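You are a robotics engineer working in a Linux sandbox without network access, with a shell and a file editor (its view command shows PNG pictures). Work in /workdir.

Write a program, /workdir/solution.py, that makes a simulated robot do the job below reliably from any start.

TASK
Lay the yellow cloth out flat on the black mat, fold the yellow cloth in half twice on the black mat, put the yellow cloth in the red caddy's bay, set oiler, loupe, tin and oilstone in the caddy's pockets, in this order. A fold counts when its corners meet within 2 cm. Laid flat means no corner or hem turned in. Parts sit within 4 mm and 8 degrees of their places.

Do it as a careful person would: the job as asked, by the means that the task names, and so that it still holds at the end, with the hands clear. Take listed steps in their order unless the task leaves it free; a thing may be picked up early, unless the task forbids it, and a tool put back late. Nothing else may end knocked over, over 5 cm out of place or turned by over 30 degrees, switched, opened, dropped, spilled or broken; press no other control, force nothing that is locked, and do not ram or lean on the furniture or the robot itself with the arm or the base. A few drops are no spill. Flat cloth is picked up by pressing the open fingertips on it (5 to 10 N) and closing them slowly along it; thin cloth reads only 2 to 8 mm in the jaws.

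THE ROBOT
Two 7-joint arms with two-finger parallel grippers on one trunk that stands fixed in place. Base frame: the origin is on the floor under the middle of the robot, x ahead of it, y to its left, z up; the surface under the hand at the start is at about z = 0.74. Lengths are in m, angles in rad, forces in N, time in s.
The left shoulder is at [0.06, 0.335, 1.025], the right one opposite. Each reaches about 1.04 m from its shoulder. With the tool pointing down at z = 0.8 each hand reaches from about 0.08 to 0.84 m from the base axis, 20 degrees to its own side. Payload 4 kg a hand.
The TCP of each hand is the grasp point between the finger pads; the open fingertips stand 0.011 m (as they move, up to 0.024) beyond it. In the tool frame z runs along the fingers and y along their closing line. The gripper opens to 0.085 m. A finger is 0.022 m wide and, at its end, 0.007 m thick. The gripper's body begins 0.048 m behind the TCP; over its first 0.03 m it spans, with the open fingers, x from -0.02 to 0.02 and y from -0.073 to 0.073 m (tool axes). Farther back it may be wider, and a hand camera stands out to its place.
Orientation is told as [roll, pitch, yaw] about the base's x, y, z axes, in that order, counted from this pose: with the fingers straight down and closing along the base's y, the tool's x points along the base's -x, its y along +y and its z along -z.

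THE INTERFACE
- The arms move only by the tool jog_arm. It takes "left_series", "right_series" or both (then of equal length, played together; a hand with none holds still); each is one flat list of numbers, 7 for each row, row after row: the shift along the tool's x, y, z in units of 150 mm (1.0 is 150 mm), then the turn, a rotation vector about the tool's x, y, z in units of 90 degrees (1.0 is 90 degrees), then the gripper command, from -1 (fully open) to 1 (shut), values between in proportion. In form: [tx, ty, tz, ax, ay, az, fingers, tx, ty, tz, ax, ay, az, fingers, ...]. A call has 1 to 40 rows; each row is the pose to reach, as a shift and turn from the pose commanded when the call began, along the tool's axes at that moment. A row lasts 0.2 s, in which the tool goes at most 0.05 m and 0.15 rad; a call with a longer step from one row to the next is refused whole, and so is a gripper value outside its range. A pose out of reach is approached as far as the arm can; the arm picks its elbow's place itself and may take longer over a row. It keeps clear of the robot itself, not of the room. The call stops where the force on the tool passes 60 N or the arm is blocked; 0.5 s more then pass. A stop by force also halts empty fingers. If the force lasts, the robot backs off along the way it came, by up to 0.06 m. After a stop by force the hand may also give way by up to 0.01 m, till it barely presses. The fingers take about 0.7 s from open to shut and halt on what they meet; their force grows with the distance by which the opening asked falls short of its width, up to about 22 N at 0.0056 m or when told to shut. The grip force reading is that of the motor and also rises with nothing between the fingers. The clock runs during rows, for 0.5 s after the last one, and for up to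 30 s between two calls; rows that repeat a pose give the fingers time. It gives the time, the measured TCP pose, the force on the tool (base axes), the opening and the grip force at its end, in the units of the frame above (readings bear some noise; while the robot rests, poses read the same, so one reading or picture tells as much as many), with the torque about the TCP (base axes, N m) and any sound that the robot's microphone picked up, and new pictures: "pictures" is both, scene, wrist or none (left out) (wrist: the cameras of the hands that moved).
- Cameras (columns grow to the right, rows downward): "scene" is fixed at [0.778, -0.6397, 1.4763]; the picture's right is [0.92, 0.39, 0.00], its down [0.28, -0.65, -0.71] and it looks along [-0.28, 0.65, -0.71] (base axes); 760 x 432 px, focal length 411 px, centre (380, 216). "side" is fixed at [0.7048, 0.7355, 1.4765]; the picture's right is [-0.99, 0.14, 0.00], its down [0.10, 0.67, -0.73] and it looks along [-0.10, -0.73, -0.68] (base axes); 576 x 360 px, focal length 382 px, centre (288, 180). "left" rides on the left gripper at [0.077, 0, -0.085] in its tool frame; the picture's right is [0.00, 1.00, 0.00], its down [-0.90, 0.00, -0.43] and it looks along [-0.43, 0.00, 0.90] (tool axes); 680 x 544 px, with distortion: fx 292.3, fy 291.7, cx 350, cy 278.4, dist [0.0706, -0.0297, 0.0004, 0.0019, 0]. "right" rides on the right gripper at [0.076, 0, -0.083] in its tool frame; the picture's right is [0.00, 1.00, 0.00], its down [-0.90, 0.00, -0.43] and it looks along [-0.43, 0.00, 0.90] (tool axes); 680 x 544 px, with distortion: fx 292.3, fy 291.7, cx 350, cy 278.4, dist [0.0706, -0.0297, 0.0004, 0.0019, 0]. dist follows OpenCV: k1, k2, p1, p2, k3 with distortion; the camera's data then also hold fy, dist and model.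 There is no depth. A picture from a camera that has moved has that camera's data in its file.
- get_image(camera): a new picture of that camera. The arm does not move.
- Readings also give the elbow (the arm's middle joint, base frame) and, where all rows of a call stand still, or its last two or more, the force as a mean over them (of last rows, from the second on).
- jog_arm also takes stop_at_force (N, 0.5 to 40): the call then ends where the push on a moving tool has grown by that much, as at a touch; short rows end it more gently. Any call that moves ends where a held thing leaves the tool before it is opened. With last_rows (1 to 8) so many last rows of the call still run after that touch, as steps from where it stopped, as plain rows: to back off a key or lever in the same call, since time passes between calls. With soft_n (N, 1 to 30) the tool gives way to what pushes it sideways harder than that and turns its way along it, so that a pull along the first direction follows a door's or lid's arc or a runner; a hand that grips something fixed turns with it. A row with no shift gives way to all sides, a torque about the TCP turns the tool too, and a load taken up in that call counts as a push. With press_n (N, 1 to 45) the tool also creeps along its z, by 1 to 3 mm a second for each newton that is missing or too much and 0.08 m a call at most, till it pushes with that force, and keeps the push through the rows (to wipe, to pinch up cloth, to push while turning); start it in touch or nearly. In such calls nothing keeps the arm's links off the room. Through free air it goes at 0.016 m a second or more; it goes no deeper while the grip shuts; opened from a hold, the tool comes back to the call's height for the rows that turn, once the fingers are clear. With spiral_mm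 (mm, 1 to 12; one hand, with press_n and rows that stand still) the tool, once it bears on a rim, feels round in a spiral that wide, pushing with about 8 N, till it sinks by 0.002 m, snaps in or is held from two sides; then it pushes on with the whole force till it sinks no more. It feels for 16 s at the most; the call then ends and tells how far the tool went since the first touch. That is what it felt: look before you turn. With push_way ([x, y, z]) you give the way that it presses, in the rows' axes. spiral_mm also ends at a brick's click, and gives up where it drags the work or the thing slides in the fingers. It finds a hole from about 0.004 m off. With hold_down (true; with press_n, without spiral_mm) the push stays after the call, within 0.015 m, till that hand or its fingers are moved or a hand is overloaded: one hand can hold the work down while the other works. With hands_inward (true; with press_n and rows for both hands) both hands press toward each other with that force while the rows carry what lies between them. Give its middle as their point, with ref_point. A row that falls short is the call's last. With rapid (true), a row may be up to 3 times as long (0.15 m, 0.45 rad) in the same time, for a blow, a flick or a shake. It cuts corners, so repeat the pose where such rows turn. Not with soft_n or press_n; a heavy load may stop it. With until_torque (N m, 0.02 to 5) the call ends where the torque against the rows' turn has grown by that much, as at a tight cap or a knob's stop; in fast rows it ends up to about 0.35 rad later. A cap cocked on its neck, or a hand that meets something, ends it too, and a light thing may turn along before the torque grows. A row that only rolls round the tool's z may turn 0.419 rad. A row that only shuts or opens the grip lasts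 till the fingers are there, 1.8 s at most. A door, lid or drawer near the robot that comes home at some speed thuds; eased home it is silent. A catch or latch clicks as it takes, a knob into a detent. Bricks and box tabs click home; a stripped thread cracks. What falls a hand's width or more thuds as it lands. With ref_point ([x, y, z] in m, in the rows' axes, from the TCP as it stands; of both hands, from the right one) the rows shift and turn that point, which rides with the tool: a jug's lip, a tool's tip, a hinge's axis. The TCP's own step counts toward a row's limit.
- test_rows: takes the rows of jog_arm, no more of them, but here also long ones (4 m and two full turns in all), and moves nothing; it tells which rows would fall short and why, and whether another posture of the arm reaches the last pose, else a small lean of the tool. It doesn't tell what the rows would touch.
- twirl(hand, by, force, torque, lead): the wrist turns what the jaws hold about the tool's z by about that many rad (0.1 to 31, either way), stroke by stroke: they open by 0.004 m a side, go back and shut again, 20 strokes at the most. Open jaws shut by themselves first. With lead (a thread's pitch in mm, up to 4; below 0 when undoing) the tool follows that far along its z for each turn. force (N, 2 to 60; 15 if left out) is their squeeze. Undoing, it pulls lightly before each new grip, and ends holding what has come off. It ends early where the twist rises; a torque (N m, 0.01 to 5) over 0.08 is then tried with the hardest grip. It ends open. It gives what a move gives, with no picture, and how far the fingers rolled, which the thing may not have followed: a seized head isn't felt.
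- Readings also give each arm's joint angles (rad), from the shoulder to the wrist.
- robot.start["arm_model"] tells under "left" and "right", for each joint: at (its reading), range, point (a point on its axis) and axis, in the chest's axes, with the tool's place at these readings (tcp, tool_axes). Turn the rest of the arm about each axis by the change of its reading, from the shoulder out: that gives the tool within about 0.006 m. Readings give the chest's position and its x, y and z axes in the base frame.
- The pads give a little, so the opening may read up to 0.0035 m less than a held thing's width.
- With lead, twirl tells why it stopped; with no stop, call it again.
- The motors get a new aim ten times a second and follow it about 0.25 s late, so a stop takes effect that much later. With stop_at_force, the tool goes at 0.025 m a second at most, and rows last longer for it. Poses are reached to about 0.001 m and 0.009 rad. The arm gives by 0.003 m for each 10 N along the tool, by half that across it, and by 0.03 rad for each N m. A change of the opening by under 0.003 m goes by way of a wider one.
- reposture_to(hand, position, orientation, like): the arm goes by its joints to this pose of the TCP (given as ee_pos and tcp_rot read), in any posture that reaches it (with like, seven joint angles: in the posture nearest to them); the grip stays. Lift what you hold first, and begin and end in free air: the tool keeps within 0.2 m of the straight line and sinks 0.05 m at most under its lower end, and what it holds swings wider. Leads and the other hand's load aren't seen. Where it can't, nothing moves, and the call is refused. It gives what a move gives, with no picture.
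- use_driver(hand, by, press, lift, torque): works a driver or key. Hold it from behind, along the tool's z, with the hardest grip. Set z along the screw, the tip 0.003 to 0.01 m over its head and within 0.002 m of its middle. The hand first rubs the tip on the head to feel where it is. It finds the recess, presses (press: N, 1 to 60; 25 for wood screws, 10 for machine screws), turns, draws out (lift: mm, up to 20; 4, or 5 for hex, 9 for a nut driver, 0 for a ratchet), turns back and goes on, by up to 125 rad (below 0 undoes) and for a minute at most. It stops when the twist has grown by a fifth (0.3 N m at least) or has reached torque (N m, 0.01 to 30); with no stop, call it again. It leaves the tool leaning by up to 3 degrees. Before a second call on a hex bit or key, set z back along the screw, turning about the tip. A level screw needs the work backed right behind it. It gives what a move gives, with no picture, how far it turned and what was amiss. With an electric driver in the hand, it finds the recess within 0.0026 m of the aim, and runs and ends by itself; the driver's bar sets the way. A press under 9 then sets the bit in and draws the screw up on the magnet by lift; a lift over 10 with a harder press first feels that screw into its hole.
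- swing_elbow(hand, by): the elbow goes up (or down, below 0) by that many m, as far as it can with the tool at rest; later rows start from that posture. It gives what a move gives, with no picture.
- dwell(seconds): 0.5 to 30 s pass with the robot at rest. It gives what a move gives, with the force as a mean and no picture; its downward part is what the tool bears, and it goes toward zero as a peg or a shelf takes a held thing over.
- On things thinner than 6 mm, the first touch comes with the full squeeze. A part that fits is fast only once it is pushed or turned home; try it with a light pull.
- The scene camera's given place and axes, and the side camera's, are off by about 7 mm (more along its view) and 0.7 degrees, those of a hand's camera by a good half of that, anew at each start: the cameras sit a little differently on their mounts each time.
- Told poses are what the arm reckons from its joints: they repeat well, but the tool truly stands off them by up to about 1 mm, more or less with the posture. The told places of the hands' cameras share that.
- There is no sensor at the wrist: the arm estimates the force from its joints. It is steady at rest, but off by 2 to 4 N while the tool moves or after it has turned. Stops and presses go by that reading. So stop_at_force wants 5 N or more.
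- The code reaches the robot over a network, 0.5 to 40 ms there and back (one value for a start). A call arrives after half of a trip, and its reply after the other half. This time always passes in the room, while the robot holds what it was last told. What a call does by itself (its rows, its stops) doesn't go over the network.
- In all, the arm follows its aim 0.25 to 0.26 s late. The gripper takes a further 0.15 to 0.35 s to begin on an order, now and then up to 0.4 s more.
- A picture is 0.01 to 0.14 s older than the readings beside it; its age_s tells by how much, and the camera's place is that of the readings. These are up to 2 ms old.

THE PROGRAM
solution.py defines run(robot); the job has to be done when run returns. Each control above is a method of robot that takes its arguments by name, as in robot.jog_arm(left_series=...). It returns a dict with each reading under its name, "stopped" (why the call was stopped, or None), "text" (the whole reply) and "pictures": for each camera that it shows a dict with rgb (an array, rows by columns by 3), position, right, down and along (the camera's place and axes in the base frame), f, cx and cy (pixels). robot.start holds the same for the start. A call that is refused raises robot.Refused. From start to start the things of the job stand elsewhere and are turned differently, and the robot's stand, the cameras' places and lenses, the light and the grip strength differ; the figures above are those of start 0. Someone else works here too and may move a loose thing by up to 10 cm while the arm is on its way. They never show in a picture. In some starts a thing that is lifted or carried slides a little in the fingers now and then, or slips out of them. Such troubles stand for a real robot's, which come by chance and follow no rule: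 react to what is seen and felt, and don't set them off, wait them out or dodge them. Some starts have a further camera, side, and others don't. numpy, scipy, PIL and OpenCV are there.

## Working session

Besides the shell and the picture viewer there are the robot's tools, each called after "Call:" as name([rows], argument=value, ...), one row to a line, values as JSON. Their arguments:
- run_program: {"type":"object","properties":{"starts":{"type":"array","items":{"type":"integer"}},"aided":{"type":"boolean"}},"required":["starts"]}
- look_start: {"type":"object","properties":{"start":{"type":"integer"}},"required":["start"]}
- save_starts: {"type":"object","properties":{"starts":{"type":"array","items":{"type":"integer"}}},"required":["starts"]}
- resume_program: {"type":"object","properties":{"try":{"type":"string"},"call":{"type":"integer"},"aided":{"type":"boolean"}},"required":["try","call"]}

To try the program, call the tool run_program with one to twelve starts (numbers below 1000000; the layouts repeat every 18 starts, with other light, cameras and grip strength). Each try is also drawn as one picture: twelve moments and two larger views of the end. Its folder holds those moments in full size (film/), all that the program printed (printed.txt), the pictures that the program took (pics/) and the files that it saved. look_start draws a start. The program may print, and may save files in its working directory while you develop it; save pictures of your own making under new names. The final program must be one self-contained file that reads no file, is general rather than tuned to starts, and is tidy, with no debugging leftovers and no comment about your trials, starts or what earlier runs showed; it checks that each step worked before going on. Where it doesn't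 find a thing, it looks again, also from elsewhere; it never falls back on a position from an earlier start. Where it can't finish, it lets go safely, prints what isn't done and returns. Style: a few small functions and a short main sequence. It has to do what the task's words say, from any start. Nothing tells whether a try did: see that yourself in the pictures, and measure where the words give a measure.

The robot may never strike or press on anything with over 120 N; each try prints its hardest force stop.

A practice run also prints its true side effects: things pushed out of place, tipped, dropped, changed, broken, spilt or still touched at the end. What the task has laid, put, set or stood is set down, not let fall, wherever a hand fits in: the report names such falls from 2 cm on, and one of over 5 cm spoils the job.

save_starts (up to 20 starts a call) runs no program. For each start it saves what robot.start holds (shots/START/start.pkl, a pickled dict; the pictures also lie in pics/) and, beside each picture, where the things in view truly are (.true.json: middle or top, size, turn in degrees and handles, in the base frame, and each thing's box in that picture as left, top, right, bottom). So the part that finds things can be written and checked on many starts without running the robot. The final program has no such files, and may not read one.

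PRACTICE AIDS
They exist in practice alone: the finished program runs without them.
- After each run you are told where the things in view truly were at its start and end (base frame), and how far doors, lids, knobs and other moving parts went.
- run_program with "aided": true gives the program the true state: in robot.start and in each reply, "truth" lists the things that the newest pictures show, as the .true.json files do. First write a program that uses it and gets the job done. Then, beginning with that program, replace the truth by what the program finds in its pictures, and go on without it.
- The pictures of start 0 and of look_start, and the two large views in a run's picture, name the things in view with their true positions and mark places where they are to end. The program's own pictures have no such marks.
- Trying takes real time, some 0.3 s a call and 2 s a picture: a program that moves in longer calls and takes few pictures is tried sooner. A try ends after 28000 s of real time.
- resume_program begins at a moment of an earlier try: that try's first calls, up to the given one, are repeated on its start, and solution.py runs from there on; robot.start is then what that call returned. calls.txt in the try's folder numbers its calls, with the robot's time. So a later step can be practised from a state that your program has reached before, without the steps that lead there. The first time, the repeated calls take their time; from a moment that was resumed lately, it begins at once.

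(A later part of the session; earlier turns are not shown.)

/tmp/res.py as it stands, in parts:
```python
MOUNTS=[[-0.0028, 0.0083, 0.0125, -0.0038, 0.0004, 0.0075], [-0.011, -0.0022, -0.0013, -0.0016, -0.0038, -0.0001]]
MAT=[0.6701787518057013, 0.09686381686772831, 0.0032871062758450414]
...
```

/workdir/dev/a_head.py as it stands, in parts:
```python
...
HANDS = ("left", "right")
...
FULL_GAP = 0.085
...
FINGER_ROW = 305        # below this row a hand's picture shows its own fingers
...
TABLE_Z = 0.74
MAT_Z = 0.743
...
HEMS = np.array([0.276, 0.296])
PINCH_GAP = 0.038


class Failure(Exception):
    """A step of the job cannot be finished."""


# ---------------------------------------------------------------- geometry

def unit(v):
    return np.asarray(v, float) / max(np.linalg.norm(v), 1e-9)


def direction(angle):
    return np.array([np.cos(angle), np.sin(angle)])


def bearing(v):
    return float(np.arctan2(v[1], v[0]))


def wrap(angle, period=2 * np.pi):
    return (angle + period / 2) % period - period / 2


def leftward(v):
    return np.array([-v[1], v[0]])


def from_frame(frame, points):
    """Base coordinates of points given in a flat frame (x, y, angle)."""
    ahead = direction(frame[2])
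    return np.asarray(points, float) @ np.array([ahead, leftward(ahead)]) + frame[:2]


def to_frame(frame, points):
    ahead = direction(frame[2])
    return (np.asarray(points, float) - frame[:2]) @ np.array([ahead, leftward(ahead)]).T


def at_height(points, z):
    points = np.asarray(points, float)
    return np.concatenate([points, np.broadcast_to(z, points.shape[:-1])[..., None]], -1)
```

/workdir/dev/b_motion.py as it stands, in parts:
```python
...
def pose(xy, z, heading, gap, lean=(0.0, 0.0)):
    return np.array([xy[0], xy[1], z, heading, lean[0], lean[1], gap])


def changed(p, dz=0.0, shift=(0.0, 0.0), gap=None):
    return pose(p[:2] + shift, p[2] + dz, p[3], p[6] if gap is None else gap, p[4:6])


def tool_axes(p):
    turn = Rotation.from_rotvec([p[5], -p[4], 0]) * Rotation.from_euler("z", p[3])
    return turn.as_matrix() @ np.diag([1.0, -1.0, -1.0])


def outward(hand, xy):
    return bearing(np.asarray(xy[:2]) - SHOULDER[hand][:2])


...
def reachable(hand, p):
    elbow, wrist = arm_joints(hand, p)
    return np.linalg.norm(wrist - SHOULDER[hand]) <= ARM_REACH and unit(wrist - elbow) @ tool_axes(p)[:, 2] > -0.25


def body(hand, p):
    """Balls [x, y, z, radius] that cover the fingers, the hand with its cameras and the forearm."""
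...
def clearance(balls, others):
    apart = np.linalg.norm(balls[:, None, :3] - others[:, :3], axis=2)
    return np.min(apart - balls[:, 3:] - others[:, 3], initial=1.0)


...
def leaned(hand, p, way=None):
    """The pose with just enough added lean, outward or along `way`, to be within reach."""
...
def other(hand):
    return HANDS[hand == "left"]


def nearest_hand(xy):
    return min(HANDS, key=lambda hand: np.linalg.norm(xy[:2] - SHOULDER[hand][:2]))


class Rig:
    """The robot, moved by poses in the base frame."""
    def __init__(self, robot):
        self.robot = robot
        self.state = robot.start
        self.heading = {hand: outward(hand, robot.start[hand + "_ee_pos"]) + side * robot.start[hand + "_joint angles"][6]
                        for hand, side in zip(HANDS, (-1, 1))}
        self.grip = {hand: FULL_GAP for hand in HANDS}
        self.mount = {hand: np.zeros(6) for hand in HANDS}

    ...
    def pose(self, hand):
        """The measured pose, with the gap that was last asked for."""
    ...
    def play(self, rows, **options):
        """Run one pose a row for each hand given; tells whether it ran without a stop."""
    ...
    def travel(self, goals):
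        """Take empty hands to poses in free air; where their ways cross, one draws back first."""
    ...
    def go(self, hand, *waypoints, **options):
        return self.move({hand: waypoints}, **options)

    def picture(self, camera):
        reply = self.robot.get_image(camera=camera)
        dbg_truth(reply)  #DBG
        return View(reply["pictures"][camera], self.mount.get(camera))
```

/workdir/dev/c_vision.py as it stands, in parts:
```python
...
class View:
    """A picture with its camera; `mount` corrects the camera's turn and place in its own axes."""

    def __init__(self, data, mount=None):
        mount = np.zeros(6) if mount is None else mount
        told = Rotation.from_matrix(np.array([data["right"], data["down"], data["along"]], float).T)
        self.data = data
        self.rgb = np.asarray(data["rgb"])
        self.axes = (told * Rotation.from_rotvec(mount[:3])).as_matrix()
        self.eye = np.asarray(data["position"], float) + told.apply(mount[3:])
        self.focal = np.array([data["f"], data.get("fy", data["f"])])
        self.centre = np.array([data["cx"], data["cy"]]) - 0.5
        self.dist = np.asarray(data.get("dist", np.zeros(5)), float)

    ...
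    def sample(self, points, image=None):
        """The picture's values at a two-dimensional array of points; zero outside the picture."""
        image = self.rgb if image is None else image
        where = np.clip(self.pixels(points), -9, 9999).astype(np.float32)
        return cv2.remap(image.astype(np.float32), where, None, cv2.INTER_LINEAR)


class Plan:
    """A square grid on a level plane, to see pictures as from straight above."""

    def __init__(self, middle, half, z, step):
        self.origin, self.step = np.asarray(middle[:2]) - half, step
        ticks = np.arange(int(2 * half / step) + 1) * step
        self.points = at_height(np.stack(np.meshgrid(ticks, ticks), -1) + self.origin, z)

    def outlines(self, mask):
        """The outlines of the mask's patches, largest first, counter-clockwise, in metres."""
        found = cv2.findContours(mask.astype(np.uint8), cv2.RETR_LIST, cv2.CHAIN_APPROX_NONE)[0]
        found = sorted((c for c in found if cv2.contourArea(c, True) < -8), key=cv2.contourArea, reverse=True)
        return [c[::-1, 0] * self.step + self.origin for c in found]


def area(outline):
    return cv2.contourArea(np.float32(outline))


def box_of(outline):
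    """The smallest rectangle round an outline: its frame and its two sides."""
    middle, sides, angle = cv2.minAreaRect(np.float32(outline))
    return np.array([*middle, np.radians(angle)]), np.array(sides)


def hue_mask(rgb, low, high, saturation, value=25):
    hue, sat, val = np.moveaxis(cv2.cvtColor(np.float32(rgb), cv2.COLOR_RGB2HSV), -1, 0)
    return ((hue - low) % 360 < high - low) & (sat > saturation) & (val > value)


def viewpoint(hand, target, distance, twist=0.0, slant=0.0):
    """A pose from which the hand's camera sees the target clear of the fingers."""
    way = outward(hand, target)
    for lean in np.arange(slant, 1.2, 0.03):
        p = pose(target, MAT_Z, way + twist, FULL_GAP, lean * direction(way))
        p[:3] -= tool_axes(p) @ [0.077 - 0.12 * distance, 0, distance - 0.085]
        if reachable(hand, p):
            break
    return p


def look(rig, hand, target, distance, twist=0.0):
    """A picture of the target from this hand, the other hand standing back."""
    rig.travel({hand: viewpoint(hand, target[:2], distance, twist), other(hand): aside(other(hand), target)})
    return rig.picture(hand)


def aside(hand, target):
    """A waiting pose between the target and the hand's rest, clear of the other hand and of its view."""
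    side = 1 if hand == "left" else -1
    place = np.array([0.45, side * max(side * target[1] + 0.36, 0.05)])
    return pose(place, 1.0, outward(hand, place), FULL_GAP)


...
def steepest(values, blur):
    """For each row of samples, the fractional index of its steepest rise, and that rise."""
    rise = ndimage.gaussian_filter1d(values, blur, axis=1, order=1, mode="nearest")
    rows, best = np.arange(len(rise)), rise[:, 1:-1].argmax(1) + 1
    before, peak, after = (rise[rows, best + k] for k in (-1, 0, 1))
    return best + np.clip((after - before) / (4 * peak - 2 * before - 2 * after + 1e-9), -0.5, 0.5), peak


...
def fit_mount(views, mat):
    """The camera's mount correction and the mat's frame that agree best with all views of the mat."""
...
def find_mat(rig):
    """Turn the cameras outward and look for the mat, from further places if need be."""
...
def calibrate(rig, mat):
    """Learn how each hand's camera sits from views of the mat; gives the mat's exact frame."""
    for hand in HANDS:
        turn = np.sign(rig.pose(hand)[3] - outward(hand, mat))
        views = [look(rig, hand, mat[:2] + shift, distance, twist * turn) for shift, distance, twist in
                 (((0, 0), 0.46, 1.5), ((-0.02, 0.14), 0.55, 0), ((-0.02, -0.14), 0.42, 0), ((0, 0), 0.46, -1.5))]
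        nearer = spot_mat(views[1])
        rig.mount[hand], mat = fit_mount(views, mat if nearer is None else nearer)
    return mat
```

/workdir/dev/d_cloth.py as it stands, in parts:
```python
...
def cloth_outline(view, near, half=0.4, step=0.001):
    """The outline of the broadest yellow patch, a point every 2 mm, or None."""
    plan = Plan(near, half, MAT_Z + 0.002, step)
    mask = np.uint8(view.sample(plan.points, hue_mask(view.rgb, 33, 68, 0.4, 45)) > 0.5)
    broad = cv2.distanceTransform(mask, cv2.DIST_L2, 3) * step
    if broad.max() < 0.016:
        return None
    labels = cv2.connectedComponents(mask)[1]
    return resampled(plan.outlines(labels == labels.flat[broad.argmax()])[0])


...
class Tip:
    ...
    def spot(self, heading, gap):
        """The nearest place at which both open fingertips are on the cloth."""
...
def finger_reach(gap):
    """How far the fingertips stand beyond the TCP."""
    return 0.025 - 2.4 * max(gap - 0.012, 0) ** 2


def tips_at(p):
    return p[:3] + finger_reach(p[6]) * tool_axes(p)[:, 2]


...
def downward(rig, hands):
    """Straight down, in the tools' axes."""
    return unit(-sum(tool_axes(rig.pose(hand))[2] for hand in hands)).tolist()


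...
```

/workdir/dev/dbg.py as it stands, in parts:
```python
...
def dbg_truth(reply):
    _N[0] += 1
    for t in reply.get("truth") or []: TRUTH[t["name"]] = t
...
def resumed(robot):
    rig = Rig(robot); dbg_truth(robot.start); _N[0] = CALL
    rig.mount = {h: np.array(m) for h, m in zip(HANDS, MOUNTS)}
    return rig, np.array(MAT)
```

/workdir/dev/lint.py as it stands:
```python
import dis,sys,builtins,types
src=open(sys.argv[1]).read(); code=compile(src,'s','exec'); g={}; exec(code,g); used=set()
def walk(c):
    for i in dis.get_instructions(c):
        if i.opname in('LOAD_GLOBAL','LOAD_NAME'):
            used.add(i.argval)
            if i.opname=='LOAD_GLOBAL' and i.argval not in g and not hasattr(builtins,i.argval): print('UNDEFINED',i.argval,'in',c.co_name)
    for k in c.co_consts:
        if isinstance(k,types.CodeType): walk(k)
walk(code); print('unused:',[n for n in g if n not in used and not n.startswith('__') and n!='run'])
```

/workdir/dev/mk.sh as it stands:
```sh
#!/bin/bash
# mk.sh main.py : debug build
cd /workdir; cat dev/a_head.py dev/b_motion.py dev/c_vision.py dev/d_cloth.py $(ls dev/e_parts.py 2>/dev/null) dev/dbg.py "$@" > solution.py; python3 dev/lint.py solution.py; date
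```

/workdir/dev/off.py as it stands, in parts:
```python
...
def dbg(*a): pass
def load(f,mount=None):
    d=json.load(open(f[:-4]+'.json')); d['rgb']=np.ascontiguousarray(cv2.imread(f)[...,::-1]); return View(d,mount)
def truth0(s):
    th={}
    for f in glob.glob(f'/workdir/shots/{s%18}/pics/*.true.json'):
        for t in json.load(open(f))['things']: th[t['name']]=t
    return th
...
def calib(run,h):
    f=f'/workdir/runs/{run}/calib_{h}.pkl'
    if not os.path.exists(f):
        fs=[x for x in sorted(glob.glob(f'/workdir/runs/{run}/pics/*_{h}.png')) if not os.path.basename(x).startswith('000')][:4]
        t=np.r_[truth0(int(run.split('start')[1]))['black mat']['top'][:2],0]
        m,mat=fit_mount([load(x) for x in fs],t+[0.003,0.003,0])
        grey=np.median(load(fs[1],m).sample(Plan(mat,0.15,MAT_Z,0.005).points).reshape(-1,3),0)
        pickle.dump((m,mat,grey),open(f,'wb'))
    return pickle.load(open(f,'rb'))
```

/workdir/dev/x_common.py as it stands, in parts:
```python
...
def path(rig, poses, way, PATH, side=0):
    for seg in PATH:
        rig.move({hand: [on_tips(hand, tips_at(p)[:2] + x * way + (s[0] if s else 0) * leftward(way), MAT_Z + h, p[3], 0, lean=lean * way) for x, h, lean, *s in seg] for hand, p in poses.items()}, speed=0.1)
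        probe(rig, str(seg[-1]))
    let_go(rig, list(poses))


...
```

View /tmp/m.png

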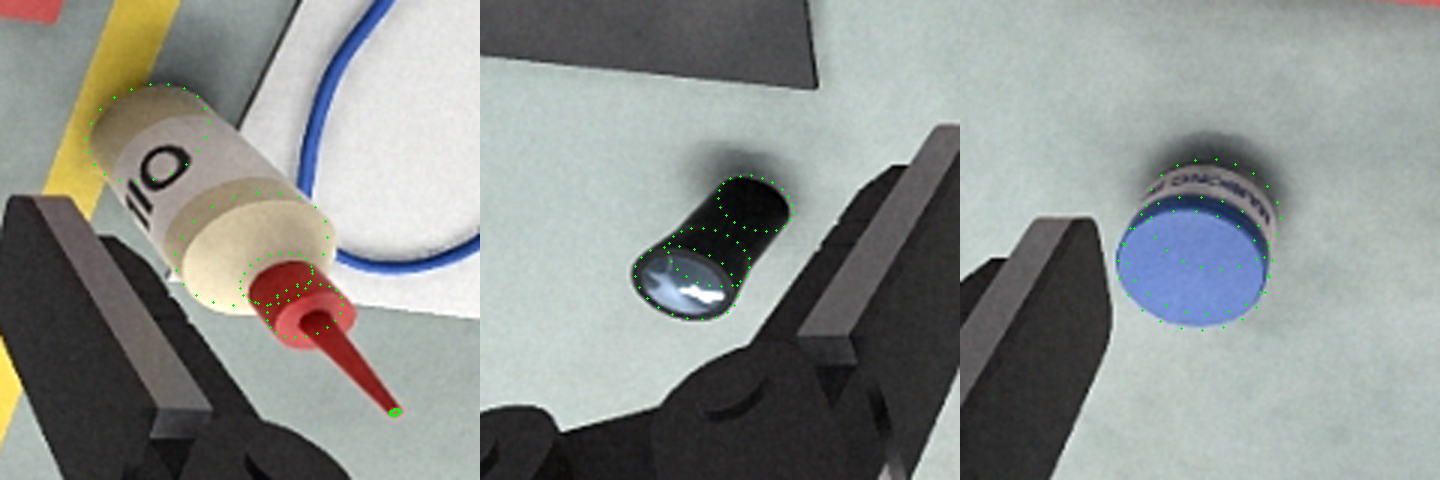

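```bash
cd /workdir; cp -r dev dev_bak1; python3 - <<'EOF'
s=open('dev/c_vision.py').read()
s=s.replace('''    """A picture with its camera; `mount` corrects the camera's turn and place in its own axes."""

    def __init__(self, data, mount=None):
        mount = np.zeros(6) if mount is None else mount
''','''    """A picture with its camera; `mount` corrects the camera's turn and place in its own axes, `gain` its colours."""

    def __init__(self, data, mount=(0.0,) * 6, gain=1.0):
''')
s=s.replace('self.rgb = np.asarray(data["rgb"])','self.rgb = np.float32(np.asarray(data["rgb"]) * gain)')
s=s.replace('''        return cv2.remap(image.astype(np.float32), where, None, cv2.INTER_LINEAR)
''','''        return cv2.remap(image.astype(np.float32), where, None, cv2.INTER_LINEAR)

    def mask(self, colour):
        """Where the picture has this colour, given as ranges of hue, saturation and brightness."""
        (hue_from, hue_to), (pale, deep), (dark, bright) = colour
        hue, sat, val = np.moveaxis(cv2.cvtColor(cv2.GaussianBlur(self.rgb, (0, 0), 0.6), cv2.COLOR_RGB2HSV), -1, 0)
        mask = ((hue - hue_from) % 360 <= hue_to - hue_from) & (pale <= sat) & (sat <= deep) & (dark <= val) & (val < bright)
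        mask[FINGER_ROW:] &= not self.dist.any()
        return mask
''')
a=s.index('def hue_mask'); b=s.index('def viewpoint')
s=s[:a]+s[b:]
s=s.replace('''def viewpoint(hand, target, distance, twist=0.0, slant=0.0):''','''def viewpoint(hand, target, distance, twist, gap):''').replace("np.arange(slant, 1.2, 0.03)","np.arange(0, 1.2, 0.03)").replace("way + twist, FULL_GAP, lean","way + twist, gap, lean")
s=s.replace('''    rig.travel({hand: viewpoint(hand, target[:2], distance, twist), other(hand): aside(other(hand), target)})
    return rig.picture(hand)
''','''    gap = FULL_GAP if rig.grip[hand] else 0.0
    rig.travel({hand: viewpoint(hand, target[:2], distance, twist, gap), other(hand): aside(other(hand), target)})
    return rig.picture(hand)


def search(rig, name, spot, near, distance):
    """What `spot` finds in a picture of the place; failing that, in wider pictures from round about."""
    for shift in (None, (0, 0), (0, -0.22), (0, 0.22), (-0.15, 0), (0.15, 0)):
        target = np.clip(near[:2] + (shift or 0), [0.3, -0.8], [0.8, 0.6])
        found = spot(look(rig, nearest_hand(target), target, 0.56 if shift else distance))
        if found is not None:
            return found
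    raise Failure(f"the {name} was not found")
''')
s=s.replace('''        rig.mount[hand], mat = fit_mount(views, mat if nearer is None else nearer)
''','''        mount, mat = fit_mount(views, mat if nearer is None else nearer)
        grey = np.median([view.sample(Plan(mat, 0.14, MAT_Z, 0.005).points) for view in views], axis=(0, 1, 2))
        rig.cameras[hand] = mount, MAT_GREY / grey
''').replace('''Learn how each hand's camera sits from views''','''Learn each hand camera's mount and colour cast from views''')
open('dev/c_vision.py','w').write(s)
s=open('dev/b_motion.py').read()
s=s.replace("self.mount = {hand: np.zeros(6) for hand in HANDS}","self.cameras = {}").replace("self.mount.get(camera))","*self.cameras.get(camera, ()))")
open('dev/b_motion.py','w').write(s)
s=open('dev/a_head.py').read()
s=s.replace('''PINCH_GAP = 0.038
''','''PINCH_GAP = 0.038
CADDY_SIDES = np.array([0.264, 0.24])
FLOOR_Z, STRIP_Z = 0.744, 0.76      # the caddy's floor, and the top of its strip of pockets
BAY = np.array([0.032, 0.0])        # the bay's middle in the caddy's frame
BAY_SIDES = np.array([0.192, 0.232])

# Colours are ranges of hue, saturation and brightness, in pictures scaled so that the mat is MAT_GREY.
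MAT_GREY = 60
YELLOW = (33, 62), (0.42, 1), (40, 999)
RED = (-12, 11), (0.42, 1), (15, 999)
CREAM = (28, 62), (0.13, 0.4), (85, 999)
BLACK = (0, 360), (0, 0.4), (0, 80)
BLUE = (205, 238), (0.17, 0.68), (50, 999)
ORANGE = (12, 31), (0.42, 1), (45, 999)

# A part has `sides` (one figure if round) at the height `level`, where the fingers take it `bite` deep. Its pocket
# has the sides `hole` and lies at `pocket`; the hand fits in there at `heading` and `lean` (caddy's frame).
Part = namedtuple("Part", "name colour sides level height bite pocket hole heading lean")
PARTS = OILER, LOUPE, TIN, OILSTONE = (
    Part("oiler", CREAM, (0.04,), 0.066, 0.118, 0.015, (-0.1, 0.0935), (0.0435,), 0.0, 0.0),
    Part("loupe", BLACK, (0.033,), 0.039, 0.04, 0.016, (-0.1, 0.0495), (0.031,), np.pi / 2, 0.4),
    Part("tin", BLUE, (0.05,), 0.032, 0.032, 0.013, (-0.1, -0.001), (0.0535,), 0.63, 0.0),
    Part("oilstone", ORANGE, (0.025, 0.07), 0.025, 0.025, 0.011, (-0.1, -0.0775), (0.029, 0.074), np.pi / 2, 0.0))
''')
open('dev/a_head.py','w').write(s)
s=open('dev/d_cloth.py').read()
s=s.replace("hue_mask(view.rgb, 33, 68, 0.4, 45)","view.mask(YELLOW)")
open('dev/d_cloth.py','w').write(s)
s=open('dev/off.py').read()
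s=s.replace("def load(f,mount=None):","def load(f,*cam):").replace("View(d,mount)","View(d,*cam)").replace("grey=np.median(load(fs[1],m).sample(Plan(mat,0.15,MAT_Z,0.005).points).reshape(-1,3),0)","grey=np.median([load(x).sample(Plan(mat,0.14,MAT_Z,0.005).points) for x in fs],axis=(0,1,2))")
open('dev/off.py','w').write(s)
EOF
rm runs/*/calib_*.pkl
cat > dev/e_parts.py <<'EOF'


# ---------------------------------------------------------------- seeing the caddy and the parts

def rim_of(sides):
    """Points round a circle or an oblong, and the outward direction at each."""
    if len(sides) == 1:
        normals = direction(np.arange(48) * np.pi / 24).T
        return normals * sides[0] / 2, normals
    normals = direction(np.arange(48) // 12 * np.pi / 2).T
    along = np.tile(np.linspace(-0.8, 0.8, 12), 4)[:, None]
    return (normals + along * leftward(normals.T).T) * sides / 2, normals


def fit_rim(view, image, frame, rim, z, spans):
    """Move a rim onto the edges where the image rises outward; gives its frame, its oversize and the share that fits."""
    def misfit(x):
        errors = np.sum((to_frame(x[:3], edge) - points) * normals, axis=1) - x[3]
        return 1000 * np.append(errors * (rise > 0), 0.002 * (x[2] - frame[2]))

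    points, normals = rim
    x = np.append(frame, 0.0)
    for span in spans:
        across = np.arange(-span, span, 0.00025)
        probes = from_frame(x[:3], points[:, None] + across[:, None] * normals[:, None])
        index, rise = steepest(view.sample(at_height(probes, z), image), 3)
        edge = from_frame(x[:3], points + (0.00025 * index[:, None] - span) * normals)
        fit = least_squares(misfit, x, loss="cauchy", f_scale=span * 120, x_scale=0.01)
        x = fit.x
    return x[:3], x[3], np.mean((np.abs(fit.fun[:-1]) < 1) & (rise > 0))


def spot_red(view):
    """The outline of the largest red patch, or None."""
    plan = Plan((0.6, 0.0), 1.0, STRIP_Z, 0.003)
    patches = plan.outlines(cv2.morphologyEx(view.sample(plan.points, view.mask(RED)), cv2.MORPH_CLOSE, np.ones((3, 3))) > 0.5)
    return patches[0] if patches and area(patches[0]) > 0.008 else None


def spot_caddy(view):
    """The caddy's frame, with its pockets toward -x, or None."""
    outline = spot_red(view)
    if outline is None or np.abs(np.sort(box_of(outline)[1]) - np.sort(CADDY_SIDES)).max() > 0.025:
        return None
    rims = [(rim_of(part.hole)[0] + part.pocket, rim_of(part.hole)[1]) for part in PARTS]
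    fits = [fit_rim(view, view.rgb[..., 0], box_of(outline)[0] + [0, 0, turn], np.hstack(rims), STRIP_Z, (0.008, 0.004, 0.003))
            for turn in np.arange(4) * np.pi / 2]
    frame = max(fits, key=lambda fit: fit[2])[0]
    dbg("CADDY", frame.round(4), [round(fit[2], 2) for fit in fits])  #DBG
    return np.array([*frame[:2], wrap(frame[2])])


def pocket_of(caddy, part):
    return np.array([*from_frame(caddy, part.pocket), caddy[2]])


def part_mask(view, part):
    mask = view.mask(part.colour) | (part is LOUPE and view.mask(((0, 360), (0, 1), (0, 25))))
    return ndimage.binary_fill_holes(cv2.morphologyEx(np.uint8(mask), cv2.MORPH_CLOSE, np.ones((3, 3))))


def stencil(sides, angle, step):
    """Weights that reward a patch of these sides and fine whatever lies just round it."""
    local = to_frame([0, 0, angle], Plan((0, 0), 25.001 * step, 0.0, step).points[..., :2])
    beyond = np.linalg.norm(local, axis=2) - sides[0] / 2 if len(sides) == 1 else (np.abs(local) - np.divide(sides, 2)).max(2)
    inside, round_it = beyond < 0, (beyond > 0.002) & (beyond < 0.012)
    return np.float32(inside / inside.sum() - round_it / round_it.sum())


def spot_part(view, part, near, half=0.4):
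    """The rough frame of a standing part in a picture, or None."""
    plan = Plan(near, half, TABLE_Z + part.level - 0.004, 0.002)
    seen = view.sample(plan.points, part_mask(view, part))
    angles = np.arange(0, np.pi, np.pi if len(part.sides) == 1 else np.pi / 18)
    scores = np.array([cv2.filter2D(seen, -1, stencil(part.sides, angle, plan.step)) for angle in angles])
    best = np.unravel_index(np.argmax(scores - 0.4 * np.linalg.norm(plan.points[..., :2] - near[:2], axis=2)), scores.shape)
    SCORE[:] = [scores[best], scores]  #DBG
    return np.array([*plan.points[best[1:]][:2], angles[best[0]]]) if scores[best] > 0.55 else None
SCORE = []  #DBG
EOF
cat > /tmp/f.py <<'EOF'
exec(open('/workdir/dev/off.py').read())
import time
for run in sorted(glob.glob('/workdir/runs/010_*')):
    run=os.path.basename(run); s=int(run.split('start')[1]); m,mat,grey=calib(run,'right'); T=truth0(s)
    fs=sorted(glob.glob(f'/workdir/runs/{run}/pics/*_right.png')); v=load(fs[5],m,60/grey)
    out=run+' '; t0=time.time()
    for part,n in zip(PARTS,('small oiler','black loupe','marking blue tin','orange oilstone')):
        near=mat[:2]+[-0.2,-0.35]; f=spot_part(v,part,near); c=np.array(T[n]['centre'][:2])
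        far=np.linalg.norm(Plan(near,0.4,0,0.002).points[...,:2]-c,axis=2)>0.05
        out+=f"{part.name} {SCORE[0]:.2f}/{SCORE[1][:,far].max():.2f} {None if f is None else np.round((f[:2]-c)*1000)} "+(f"{np.degrees(wrap(f[2]+np.pi/2-np.radians(T[n]['yaw']),np.pi)):.0f}" if part is OILSTONE and f is not None else '')
    c=spot_caddy(load(fs[3],m,60/grey)); r=spot_red(load(f'/workdir/shots/{s}/pics/'+[x for x in os.listdir(f'/workdir/shots/{s}/pics') if x.endswith('scene.png')][0]))
    print(out, None if c is None else np.round((c-np.r_[T['red caddy']['centre'][:2],0])*1000,1), None if r is None else np.round(r.mean(0)-T['red caddy']['centre'][:2],2), round(time.time()-t0,1))
for run,f,s in (('010_start1','221',1),('010_start0','170',0)):
    m,mat,grey=calib(run,'right'); v=load(f'/workdir/runs/{run}/pics/{f}_right.png',m,60/grey); c=np.r_[truth0(s)['red caddy']['centre'][:2],0]
    for part in PARTS:
        fr,g,sh=fit_rim(v,v.rgb[...,0],pocket_of(c,part),rim_of(part.hole),STRIP_Z,(0.005,0.003,0.003)); print(part.name,np.round((fr-c)*1000,1),round(g*1000,1),round(sh,2),end=' | ')
    fr,g,sh=fit_rim(v,-np.float32(v.mask(RED)),c+[-0.1,0,0],[r[12:] for r in rim_of((0.064,0.24))],STRIP_Z,(0.005,0.003,0.003)); print('strip',np.round((fr-c)*1000,1),round(g*1000,1),sh)
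EOF
python3 /tmp/f.py
```

```text
010_start0 oiler 0.55/0.53 [-2. -0.] loupe 0.45/0.59 None tin 0.98/0.65 [-1.  1.] oilstone 0.57/0.13 [17. 12.] 4 [-1.   0.2 -1.5] [0.01 0.01] 1.3
010_start1 oiler 0.71/0.52 [ 5. 15.] loupe 0.79/0.50 [-1.  2.] tin 0.98/0.32 [0. 1.] oilstone 0.95/0.22 [1. 2.] 4 [1.1 2.2 1.5] [ 0.   -0.02] 0.8
010_start12 oiler 0.60/0.15 [ 3. -0.] loupe 0.48/0.48 None tin 0.98/0.12 [ 0. -0.] oilstone 0.40/0.30 None  [ 2.7 -0.2  0.6] [0. 0.] 0.9
010_start2 oiler 0.54/0.53 None loupe 0.79/0.51 [-0. -0.] tin 0.99/0.57 [-0.  2.] oilstone 0.91/0.20 [-0.  2.] 5 [1.2 2.4 2.6] [-0.01 -0.02] 0.9
010_start3 oiler 0.56/0.52 [1. 2.] loupe 0.48/0.50 None tin 0.99/0.33 [-2. -1.] oilstone 0.95/0.23 [ 0. -0.] -3 [-1.3 -0.2 -3.6] [-0.   -0.01] 0.8
010_start4 oiler 0.54/0.54 None loupe 0.48/0.59 None tin 0.99/0.69 [-2.  1.] oilstone 0.92/0.17 [-1.  1.] -1 [-0.8  0.2  0.2] [-0.   -0.03] 0.8
010_start5 oiler 0.95/0.54 [-0.  1.] loupe 0.47/0.53 None tin 0.97/0.59 [-2.  1.] oilstone 0.94/0.20 [-1.  1.] 3 [-0.1  1.3 -0. ] [ 0.01 -0.01] 0.9
010_start6 oiler 0.56/0.57 [15. -6.] loupe 0.62/0.51 [ 14. -12.] tin 0.99/0.59 [ 2. -3.] oilstone 0.95/0.22 [ 2. -2.] -4 [ 0.1 -1.2 -1.1] [0.01 0.01] 0.9
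010_start8 oiler 0.95/0.51 [-2. -1.] loupe 0.83/0.50 [ 0. -1.] tin 0.88/0.33 [-3.  2.] oilstone 0.86/0.13 [-1. -0.] 0 [-1.2 -1.4 -5.1] [ 0.02 -0.  ] 0.9
010_start9 oiler 0.71/0.53 [1. 1.] loupe 0.76/0.49 [  8. -15.] tin 0.98/0.34 [-3.  1.] oilstone 0.96/0.19 [-2. -1.] -4 [-1.5 -1.2 -2.6] [0.02 0.  ] 0.8
oiler [-99.1  92.7  -0. ] -0.8 0.94 | loupe [-99.3  49.3   0. ] -0.2 0.98 | tin [-99.3  -1.    0. ] -0.7 0.94 | oilstone [-99.  -76.    5.1] -0.7 0.98 | strip [-99.    1.3   3.5] -0.8 1.0
oiler [-100.8   91.9   -0. ] -0.8 0.96 | loupe [-100.5   48.4    0. ] -0.1 0.96 | tin [-100.3   -1.5    0. ] -0.6 0.83 | oilstone [-101.   -77.1    5.8] -0.7 0.98 | strip [-100.7    0.    -0.2] -0.6 1.0
```

```bash
cd /workdir; cat > /tmp/g.py <<'EOF'
exec(open('/workdir/dev/off.py').read())
rows=[[],[],[],[]]
for run in sorted(glob.glob('/workdir/runs/010_*')):
    run=os.path.basename(run); s=int(run.split('start')[1]); m,mat,grey=calib(run,'right'); T=truth0(s)
    fs=sorted(glob.glob(f'/workdir/runs/{run}/pics/*_right.png')); v=load(fs[5],m,60/grey)
    for k,(part,n) in enumerate(zip(PARTS,('small oiler','black loupe'))):
        P=Plan(T[n]['centre'],0.035,0.74+part.level,0.0005).points
        rows[2*k].append(v.sample(P)[...,::-1]); rows[2*k+1].append(np.repeat(v.sample(P,part_mask(v,part))[...,None]*255,3,2))
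cv2.imwrite('/tmp/m.png',np.vstack([np.hstack(r) for r in rows]).clip(0,255).astype(np.uint8))
EOF
python3 /tmp/g.py
```

```text
(no output)
```

View /tmp/m.png

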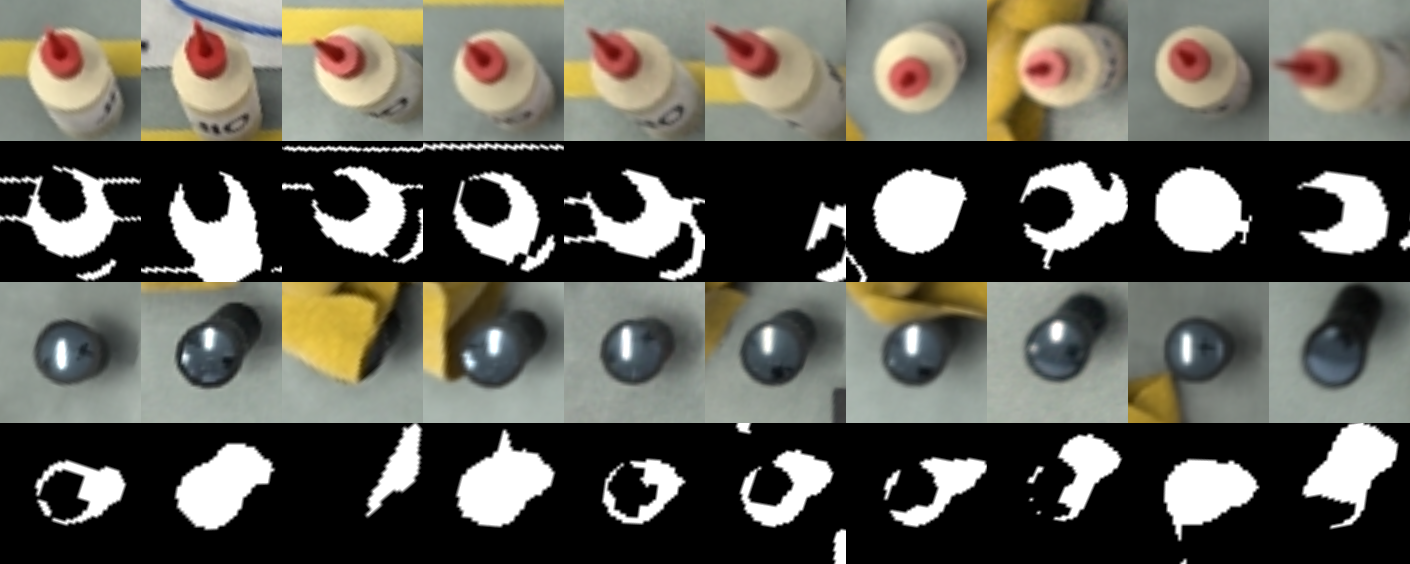

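```bash
cd /workdir; python3 - <<'EOF'
s=open('dev/c_vision.py').read()
s=s.replace('''        mask = ((hue - hue_from) % 360 <= hue_to - hue_from) & (pale <= sat) & (sat <= deep) & (dark <= val) & (val < bright)
        mask[FINGER_ROW:] &= not self.dist.any()
        return mask
''','''        return ((hue - hue_from) % 360 <= hue_to - hue_from) & (pale <= sat) & (sat <= deep) & (dark <= val) & (val < bright)
''')
open('dev/c_vision.py','w').write(s)
s=open('dev/a_head.py').read()
s=s.replace("BLACK = (0, 360), (0, 0.4), (0, 80)\n","BLACK = (0, 360), (0, 0.45), (0, 85)\nGLASS = (188, 216), (0.14, 0.5), (50, 999)\n")
s=s.replace('"name colour sides','"name colours sides').replace('"oiler", CREAM,','"oiler", (CREAM, RED),').replace('"loupe", BLACK,','"loupe", (GLASS, BLACK),').replace('"tin", BLUE,','"tin", (BLUE,),').replace('"oilstone", ORANGE,','"oilstone", (ORANGE,),')
s=s.replace("(-0.1, 0.0935), (0.0435,)","(-0.1, 0.092), (0.0425,)").replace("(-0.1, 0.0495)","(-0.1, 0.0485)").replace("(-0.1, -0.001), (0.0535,)","(-0.1, -0.002), (0.0525,)").replace("(-0.1, -0.0775), (0.029, 0.074)","(-0.1, -0.0775), (0.028, 0.073)")
open('dev/a_head.py','w').write(s)
s=open('dev/e_parts.py').read()
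a=s.index('def part_mask')
s=s[:a]+'''def stencils(sides, angle, step):
    """Weights that average over a patch of these sides, and over the band round it."""
    local = to_frame([0, 0, angle], Plan((0, 0), 25.001 * step, 0.0, step).points[..., :2])
    beyond = np.linalg.norm(local, axis=2) - sides[0] / 2 if len(sides) == 1 else (np.abs(local) - np.divide(sides, 2)).max(2)
    return [np.float32(zone / zone.sum()) for zone in (beyond < 0, (beyond > 0.002) & (beyond < 0.012))]


def spot_part(view, part, near, half=0.4):
    """The rough frame of a standing part in a picture, or None."""
    plan = Plan(near, half, TABLE_Z + part.level - 0.003, 0.002)
    colours = np.dstack([view.sample(plan.points, view.mask(colour)) for colour in part.colours])
    angles, scores = np.arange(0, np.pi, np.pi if len(part.sides) == 1 else np.pi / 18), []
    for angle in angles:
        patch, band = stencils(part.sides, angle, plan.step)
        rarest = np.atleast_3d(cv2.filter2D(colours, -1, patch)).min(2)
        scores.append(np.minimum(cv2.filter2D(colours.max(2), -1, patch), 6 * rarest) - cv2.filter2D(colours[..., 0], -1, band))
    scores = np.array(scores)
    best = np.unravel_index(np.argmax(scores - 0.4 * np.linalg.norm(plan.points[..., :2] - near[:2], axis=2)), scores.shape)
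    SCORE[:] = [scores[best], scores]  #DBG
    return np.array([*plan.points[best[1:]][:2], angles[best[0]]]) if scores[best] > 0.55 else None


def measure_part(view, part, near, foot=TABLE_Z):
    """The exact frame of a part that stands at the height `foot` about under the camera, or None."""
    frame = spot_part(view, part, near, 0.06)
    if frame is None:
        return None
    image = -sum(np.float32(view.mask(colour)) for colour in part.colours if colour != RED).clip(0, 1)
    frame, oversize, share = fit_rim(view, image, frame, rim_of(part.sides), foot + part.level, (0.006, 0.004, 0.003))
    dbg_part("PART", part, frame, oversize, share, view)  #DBG
    return frame if share > 0.6 and abs(oversize) < 0.0015 else None


def measure_pocket(view, part, caddy):
    """The exact frame of the part's empty pocket, or None if it is not there."""
    frame, oversize, share = fit_rim(view, view.rgb[..., 0], pocket_of(caddy, part), rim_of(part.hole), STRIP_Z, (0.007, 0.004, 0.003))
    dbg("POCKET", part.name, np.round((frame - pocket_of(caddy, part)) * 1000, 1), round(oversize * 1000, 1), round(share, 2))  #DBG
    return frame if share > 0.65 and abs(oversize) < 0.0015 else None


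class Bench:
    """Where the mat, the caddy and the parts were last seen."""

    def __init__(self, rig):
        self.rig, self.parts = rig, {}
        self.mat = calibrate(rig, find_mat(rig))
        red = spot_red(rig.picture("scene"))
        self.caddy = self.mat if red is None else red.mean(0)
        self.find_caddy()

    def find_caddy(self):
        self.caddy = search(self.rig, "caddy", spot_caddy, self.caddy[:2] - [0.04, 0], 0.42)

    def front(self):
        """The middle of the table between the robot and the caddy."""
        return self.caddy[:2] - [0.26, 0]

    def survey(self):
        view = look(self.rig, nearest_hand(self.front()), self.front(), 0.45)
        for part in PARTS:
            frame = spot_part(view, part, self.parts.get(part, self.front()))
            if frame is not None:
                self.parts[part] = frame
                dbg_part("SEEN", part, frame, 0, SCORE[0], view)  #DBG

    def obstacles(self, but=None):
        """Balls that cover the parts and the caddy's rim."""
        balls = [[*xy, 0.758, 0.012] for xy in from_frame(self.caddy, rim_of(BAY_SIDES + 0.004)[0][::2] + BAY)]
        for part, frame in self.parts.items():
            if part is not but:
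                balls += part_balls(part, frame, TABLE_Z)
        return np.array(balls)


def part_balls(part, frame, foot):
    radius, half = part.sides[0] / 2, (part.sides[-1] - part.sides[0]) / 2
    heights = np.arange(part.level - radius * 0.7, 0, -0.025)
    balls = [[*from_frame(frame, [0, y]), foot + z, 1.2 * radius] for y in {-half, 0, half} for z in heights]
    return balls + [[*frame[:2], foot + z, 0.01] for z in np.arange(part.height - 0.008, part.level, -0.015)]


# ---------------------------------------------------------------- placing the parts

def grip_pose(part, xy, foot, heading, gap=0.0):
    """The hand round a part whose foot is at this place; the camera's side is the high one."""
    p = pose(xy, foot + part.level, heading, gap, part.lean * direction(heading))
    p[:3] -= (finger_reach(part.sides[0]) - part.bite) * tool_axes(p)[:, 2]
    return p


def camera_over(p, xy):
    """The pose shifted so that its camera stands straight over this place."""
    return changed(p, shift=xy[:2] - p[:2] - (tool_axes(p) @ [0.076, 0, -0.083])[:2])


def best_grip(bench, hand, part, frame, headings):
    """Of these headings, the one that is in reach and leaves the most room round the hand."""
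    def merit(heading):
        p = grip_pose(part, frame, TABLE_Z, heading, part.sides[0] + 0.012)
        in_reach = all(reachable(hand, q) for q in (changed(p, 0.06), camera_over(changed(p, 0.06), frame)))
        room = min(clearance(body(hand, p), bench.obstacles(part)), 0.015)
        return in_reach + room - 0.003 * abs(heading - outward(hand, frame))

    return max((outward(hand, frame) + wrap(heading - outward(hand, frame)) for heading in headings), key=merit)


def holds_part(rig, hand, part):
    return rig.grip[hand] == 0 and -0.011 < rig.gap(hand) - part.sides[0] < 0.004


def pick(bench, hand, part):
    """Find the part, look at it from straight above and grip it; true if the hand has it."""
    rig, near = bench.rig, bench.parts.get(part, bench.front())
    frame = bench.parts[part] = search(rig, part.name, lambda view: spot_part(view, part, near), near, 0.36)
    headings = np.arange(-1.5, 1.6, 0.15) + outward(hand, frame) if len(part.sides) == 1 else frame[2] + np.pi * np.array([-0.5, 0.5])
    heading, gap = best_grip(bench, hand, part, frame, headings), part.sides[0] + 0.014
    over = TABLE_Z + max(part.height - part.level + 0.03, 0.07)
    rig.travel({hand: leaned(hand, camera_over(grip_pose(part, frame, TABLE_Z + 0.13, heading, gap), frame)),
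                other(hand): aside(other(hand), frame)})
    rig.go(hand, camera_over(grip_pose(part, frame, over, heading, gap), frame), speed=0.15, hold=1)
    exact = measure_part(rig.picture(hand), part, frame)
    if exact is None or np.linalg.norm(exact[:2] - frame[:2]) > 0.015:
        return False
    heading += wrap(exact[2] - frame[2], np.pi)
    rig.go(hand, *[grip_pose(part, exact, foot, heading, gap) for foot in (over, TABLE_Z + 0.04)], speed=0.12)
    if rig.go(hand, grip_pose(part, exact, TABLE_Z, heading, gap), stop_at_force=7):
        rig.go(hand, grip_pose(part, exact, TABLE_Z, heading))
    if not holds_part(rig, hand, part):
        release(rig, hand, gap)
    return holds_part(rig, hand, part)


def release(rig, hand, gap):
    p = changed(rig.pose(hand), gap=gap)
    rig.go(hand, p)
    back = -0.03 * tool_axes(p)[:, 2]
    rig.go(hand, changed(p, back[2], back[:2]), leaned(hand, changed(p, 0.13, back[:2])), speed=0.12)


def carry_part(bench, hand, part, goal):
    """Lift the part just enough to pass the other things and take it to the goal; true if it is still held."""
    rig, start = bench.rig, bench.rig.pose(hand)
    for z in goal[2] + np.array([0, 0.025, 0.1]):
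        path = [leaned(hand, changed(p, z - p[2])) for p in (start, goal)]
        swept = [body(hand, p) for p in np.linspace(*path, 15)]
        swept += [part_balls(part, [*tips_at(p)[:2], p[3] + np.pi / 2], tips_at(p)[2] + part.bite - part.level) for p in np.linspace(*path, 15)]
        if clearance(np.vstack(swept), bench.obstacles(part)) > 0.003:
            break
    rig.go(hand, *path, goal, speed=0.12, hold=1)
    return holds_part(rig, hand, part)


def over_pocket(bench, hand, part):
    """Carry the part to the caddy and measure its pocket; gives the pose that seats it, or None."""
    rig, pocket = bench.rig, pocket_of(bench.caddy, part)
    headings = [part.heading] if part.lean else [side * part.heading + turn for side in (-1, 1) for turn in (0, np.pi)]
    heading = best_grip(bench, hand, part, pocket, pocket[2] + np.array(headings))
    if not carry_part(bench, hand, part, camera_over(grip_pose(part, pocket, STRIP_Z + 0.022, heading), pocket)):
        return None
    exact = measure_pocket(rig.picture(hand), part, bench.caddy)
    return None if exact is None else grip_pose(part, exact, FLOOR_Z, heading + exact[2] - pocket[2])


def seat(rig, hand, part, seated):
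    """Lower the part into its pocket, feeling round for it if it meets the rim; true if it went in."""
    rig.go(hand, changed(seated, rig.pose(hand)[2] - seated[2]), speed=0.1)
    rig.go(hand, changed(seated, 0.02), changed(seated, -0.001), speed=0.015, stop_at_force=6)
    if holds_part(rig, hand, part) and rig.pose(hand)[2] > seated[2] + 0.005:
        rig.play({hand: [rig.pose(hand)] * 5}, press_n=8, spiral_mm=5, push_way=downward(rig, [hand]))
    return rig.pose(hand)[2] < seated[2] + 0.011


def put_back(bench, hand, part, picked):
    """Stand the part where it was taken from."""
    if carry_part(bench, hand, part, changed(picked, 0.045)):
        bench.rig.go(hand, changed(picked, -0.002), stop_at_force=6)


def sits(bench, hand, part):
    """Whether the part is seen upright at the bottom of its pocket."""
    pocket = pocket_of(bench.caddy, part)
    p = camera_over(pose(pocket, 0.9, outward(hand, pocket), FULL_GAP), pocket)
    bench.rig.travel({hand: leaned(hand, p), other(hand): aside(other(hand), pocket)})
    frame = measure_part(bench.rig.picture(hand), part, pocket, FLOOR_Z)
    askew = frame is None or (len(part.sides) == 2 and abs(wrap(frame[2] - pocket[2], np.pi)) > 0.1)
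    return not askew and np.linalg.norm(frame[:2] - pocket[:2]) < 0.004


def set_part(bench, part):
    """Set a part in its pocket."""
    rig, hand = bench.rig, nearest_hand(bench.caddy)
    for _ in range(6):
        if not pick(bench, hand, part):
            continue
        picked = rig.pose(hand)
        seated = over_pocket(bench, hand, part)
        if (seated is None or not seat(rig, hand, part, seated)) and holds_part(rig, hand, part):
            put_back(bench, hand, part, picked)
        release(rig, hand, part.sides[0] + 0.005)
        if sits(bench, hand, part):
            bench.parts[part] = pocket_of(bench.caddy, part)
            return
        bench.find_caddy()
    raise Failure(f"the {part.name} does not sit in its pocket")
SCORE = []  #DBG
'''
s=s.replace('''    exact = measure_pocket(rig.picture(hand), part, bench.caddy)
    return None if exact is None else grip_pose(part, exact, FLOOR_Z, heading + exact[2] - pocket[2])
''','''    exact = measure_pocket(rig.picture(hand), part, bench.caddy)
    if exact is None:
        return None
    bench.caddy[:2] += (exact - pocket)[:2]
    return grip_pose(part, exact, FLOOR_Z, heading)
''')
open('dev/e_parts.py','w').write(s)
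s=open('dev/dbg.py').read()
s=s.replace('''    rig.mount = {h: np.array(m) for h, m in zip(HANDS, MOUNTS)}
    return rig, np.array(MAT)
''','''    rig.cameras = {h: (np.array(m), np.array(g)) for h, (m, g) in STATE["cameras"].items()}
    bench = Bench.__new__(Bench); bench.rig = rig; bench.mat = np.array(STATE["mat"]); bench.caddy = np.array(STATE["caddy"]); bench.parts = {}
    return bench

def dbg_bench(bench):
    dbg("STATE", dict(cameras={h: [np.round(x, 5).tolist() for x in c] for h, c in bench.rig.cameras.items()}, mat=bench.mat.round(5).tolist(), caddy=bench.caddy.round(5).tolist()))

TRUE_NAME = {"oiler": "small oiler", "loupe": "black loupe", "tin": "marking blue tin", "oilstone": "orange oilstone"}
def dbg_part(tag, part, frame, oversize, share, view):
    t = TRUTH.get(TRUE_NAME[part.name])
    dbg(tag, part.name, f"#{_N[0]}", frame.round(4).tolist(), "err", t and np.round((frame[:2] - t["centre"][:2]) * 1000, 1).tolist(), t and t["foot_top_z"], t and t["tilt"], "over", round(oversize * 1000, 1), "share", round(float(share), 2))
''')
open('dev/dbg.py','w').write(s)
EOF
python3 /tmp/f.py | cut -c1-170 | head -10
cat > dev/e22.py <<'EOF'

@guarded
def run(robot):
    rig = Rig(robot); dbg_truth(robot.start); _N[0] = 0
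    bench = Bench(rig); dbg_bench(bench); bench.survey()
    for part in PARTS:
        try: set_part(bench, part); dbg("DONE", part.name)
        except Failure as e: dbg("Failure", e)
EOF
dev/mk.sh dev/e22.py
```

```text
010_start0 oiler 0.80/0.24 [-2. -0.] loupe 0.85/0.09 [0. 1.] tin 0.98/0.63 [-1.  1.] oilstone 0.57/0.13 [15. 10.] 4 [-1.   1.2 -0.5] [0.01 0.01] 1.5
010_start1 oiler 0.74/0.22 [-1.  1.] loupe 0.86/0.16 [-1.  2.] tin 0.98/0.30 [0. 1.] oilstone 0.95/0.22 [1. 2.] 4 [1.  3.2 2.5] [ 0.   -0.02] 1.4
010_start12 oiler 0.82/0.20 [ 3. -0.] loupe 0.24/0.24 None tin 0.98/0.13 [ 2. -0.] oilstone 0.40/0.30 None  [2.7 0.8 0. ] [0. 0.] 1.4
010_start2 oiler 0.79/0.29 [1. 2.] loupe 0.92/0.15 [ 2. -2.] tin 0.99/0.53 [-0.  2.] oilstone 0.92/0.21 [2. 2.] 5 [1.2 3.2 2.5] [-0.01 -0.02] 1.3
010_start3 oiler 0.75/0.27 [-1.  2.] loupe 0.82/0.13 [ 1. -0.] tin 0.99/0.32 [-2. -1.] oilstone 0.95/0.23 [ 0. -0.] -3 [-1.3  0.8 -4. ] [-0.   -0.01] 1.4
010_start4 oiler 0.78/0.23 [0. 2.] loupe 0.84/0.25 [ 0. -1.] tin 0.99/0.65 [-2. -1.] oilstone 0.93/0.17 [-1.  1.] -1 [-0.8  1.1  1.1] [-0.   -0.03] 1.5
010_start5 oiler 0.85/0.34 [-0.  1.] loupe 0.79/0.11 [-0. -0.] tin 0.97/0.52 [-0.  1.] oilstone 0.95/0.20 [-1.  3.] 3 [-0.2  2.3  0.4] [ 0.01 -0.01] 1.3
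010_start6 oiler 0.71/0.34 [ 3. -2.] loupe 0.78/0.30 [ 2. -2.] tin 0.99/0.54 [ 2. -3.] oilstone 0.95/0.22 [ 2. -2.] -4 [ 0.1 -0.3 -0. ] [0.01 0.01] 1.4
010_start8 oiler 0.83/0.25 [-2. -1.] loupe 0.86/0.22 [ 0. -1.] tin 0.89/0.29 [-3.  2.] oilstone 0.86/0.13 [ 1. -2.] 0 [-1.1 -0.2 -4.4] [ 0.02 -0.  ] 1.4
010_start9 oiler 0.85/0.30 [1. 1.] loupe 0.96/0.26 [-2.  1.] tin 0.98/0.31 [-1. -1.] oilstone 0.95/0.19 [-2. -1.] -4 [-1.4 -0.3 -4. ] [0.02 0.  ] 1.3
UNDEFINED CALL in resumed
UNDEFINED STATE in resumed
UNDEFINED STATE in resumed
UNDEFINED STATE in resumed
unused: ['OILER', 'LOUPE', 'TIN', 'OILSTONE', 'spread', 'fold_once', 'fold_again', 'stow', 'resumed']
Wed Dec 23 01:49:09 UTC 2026
```

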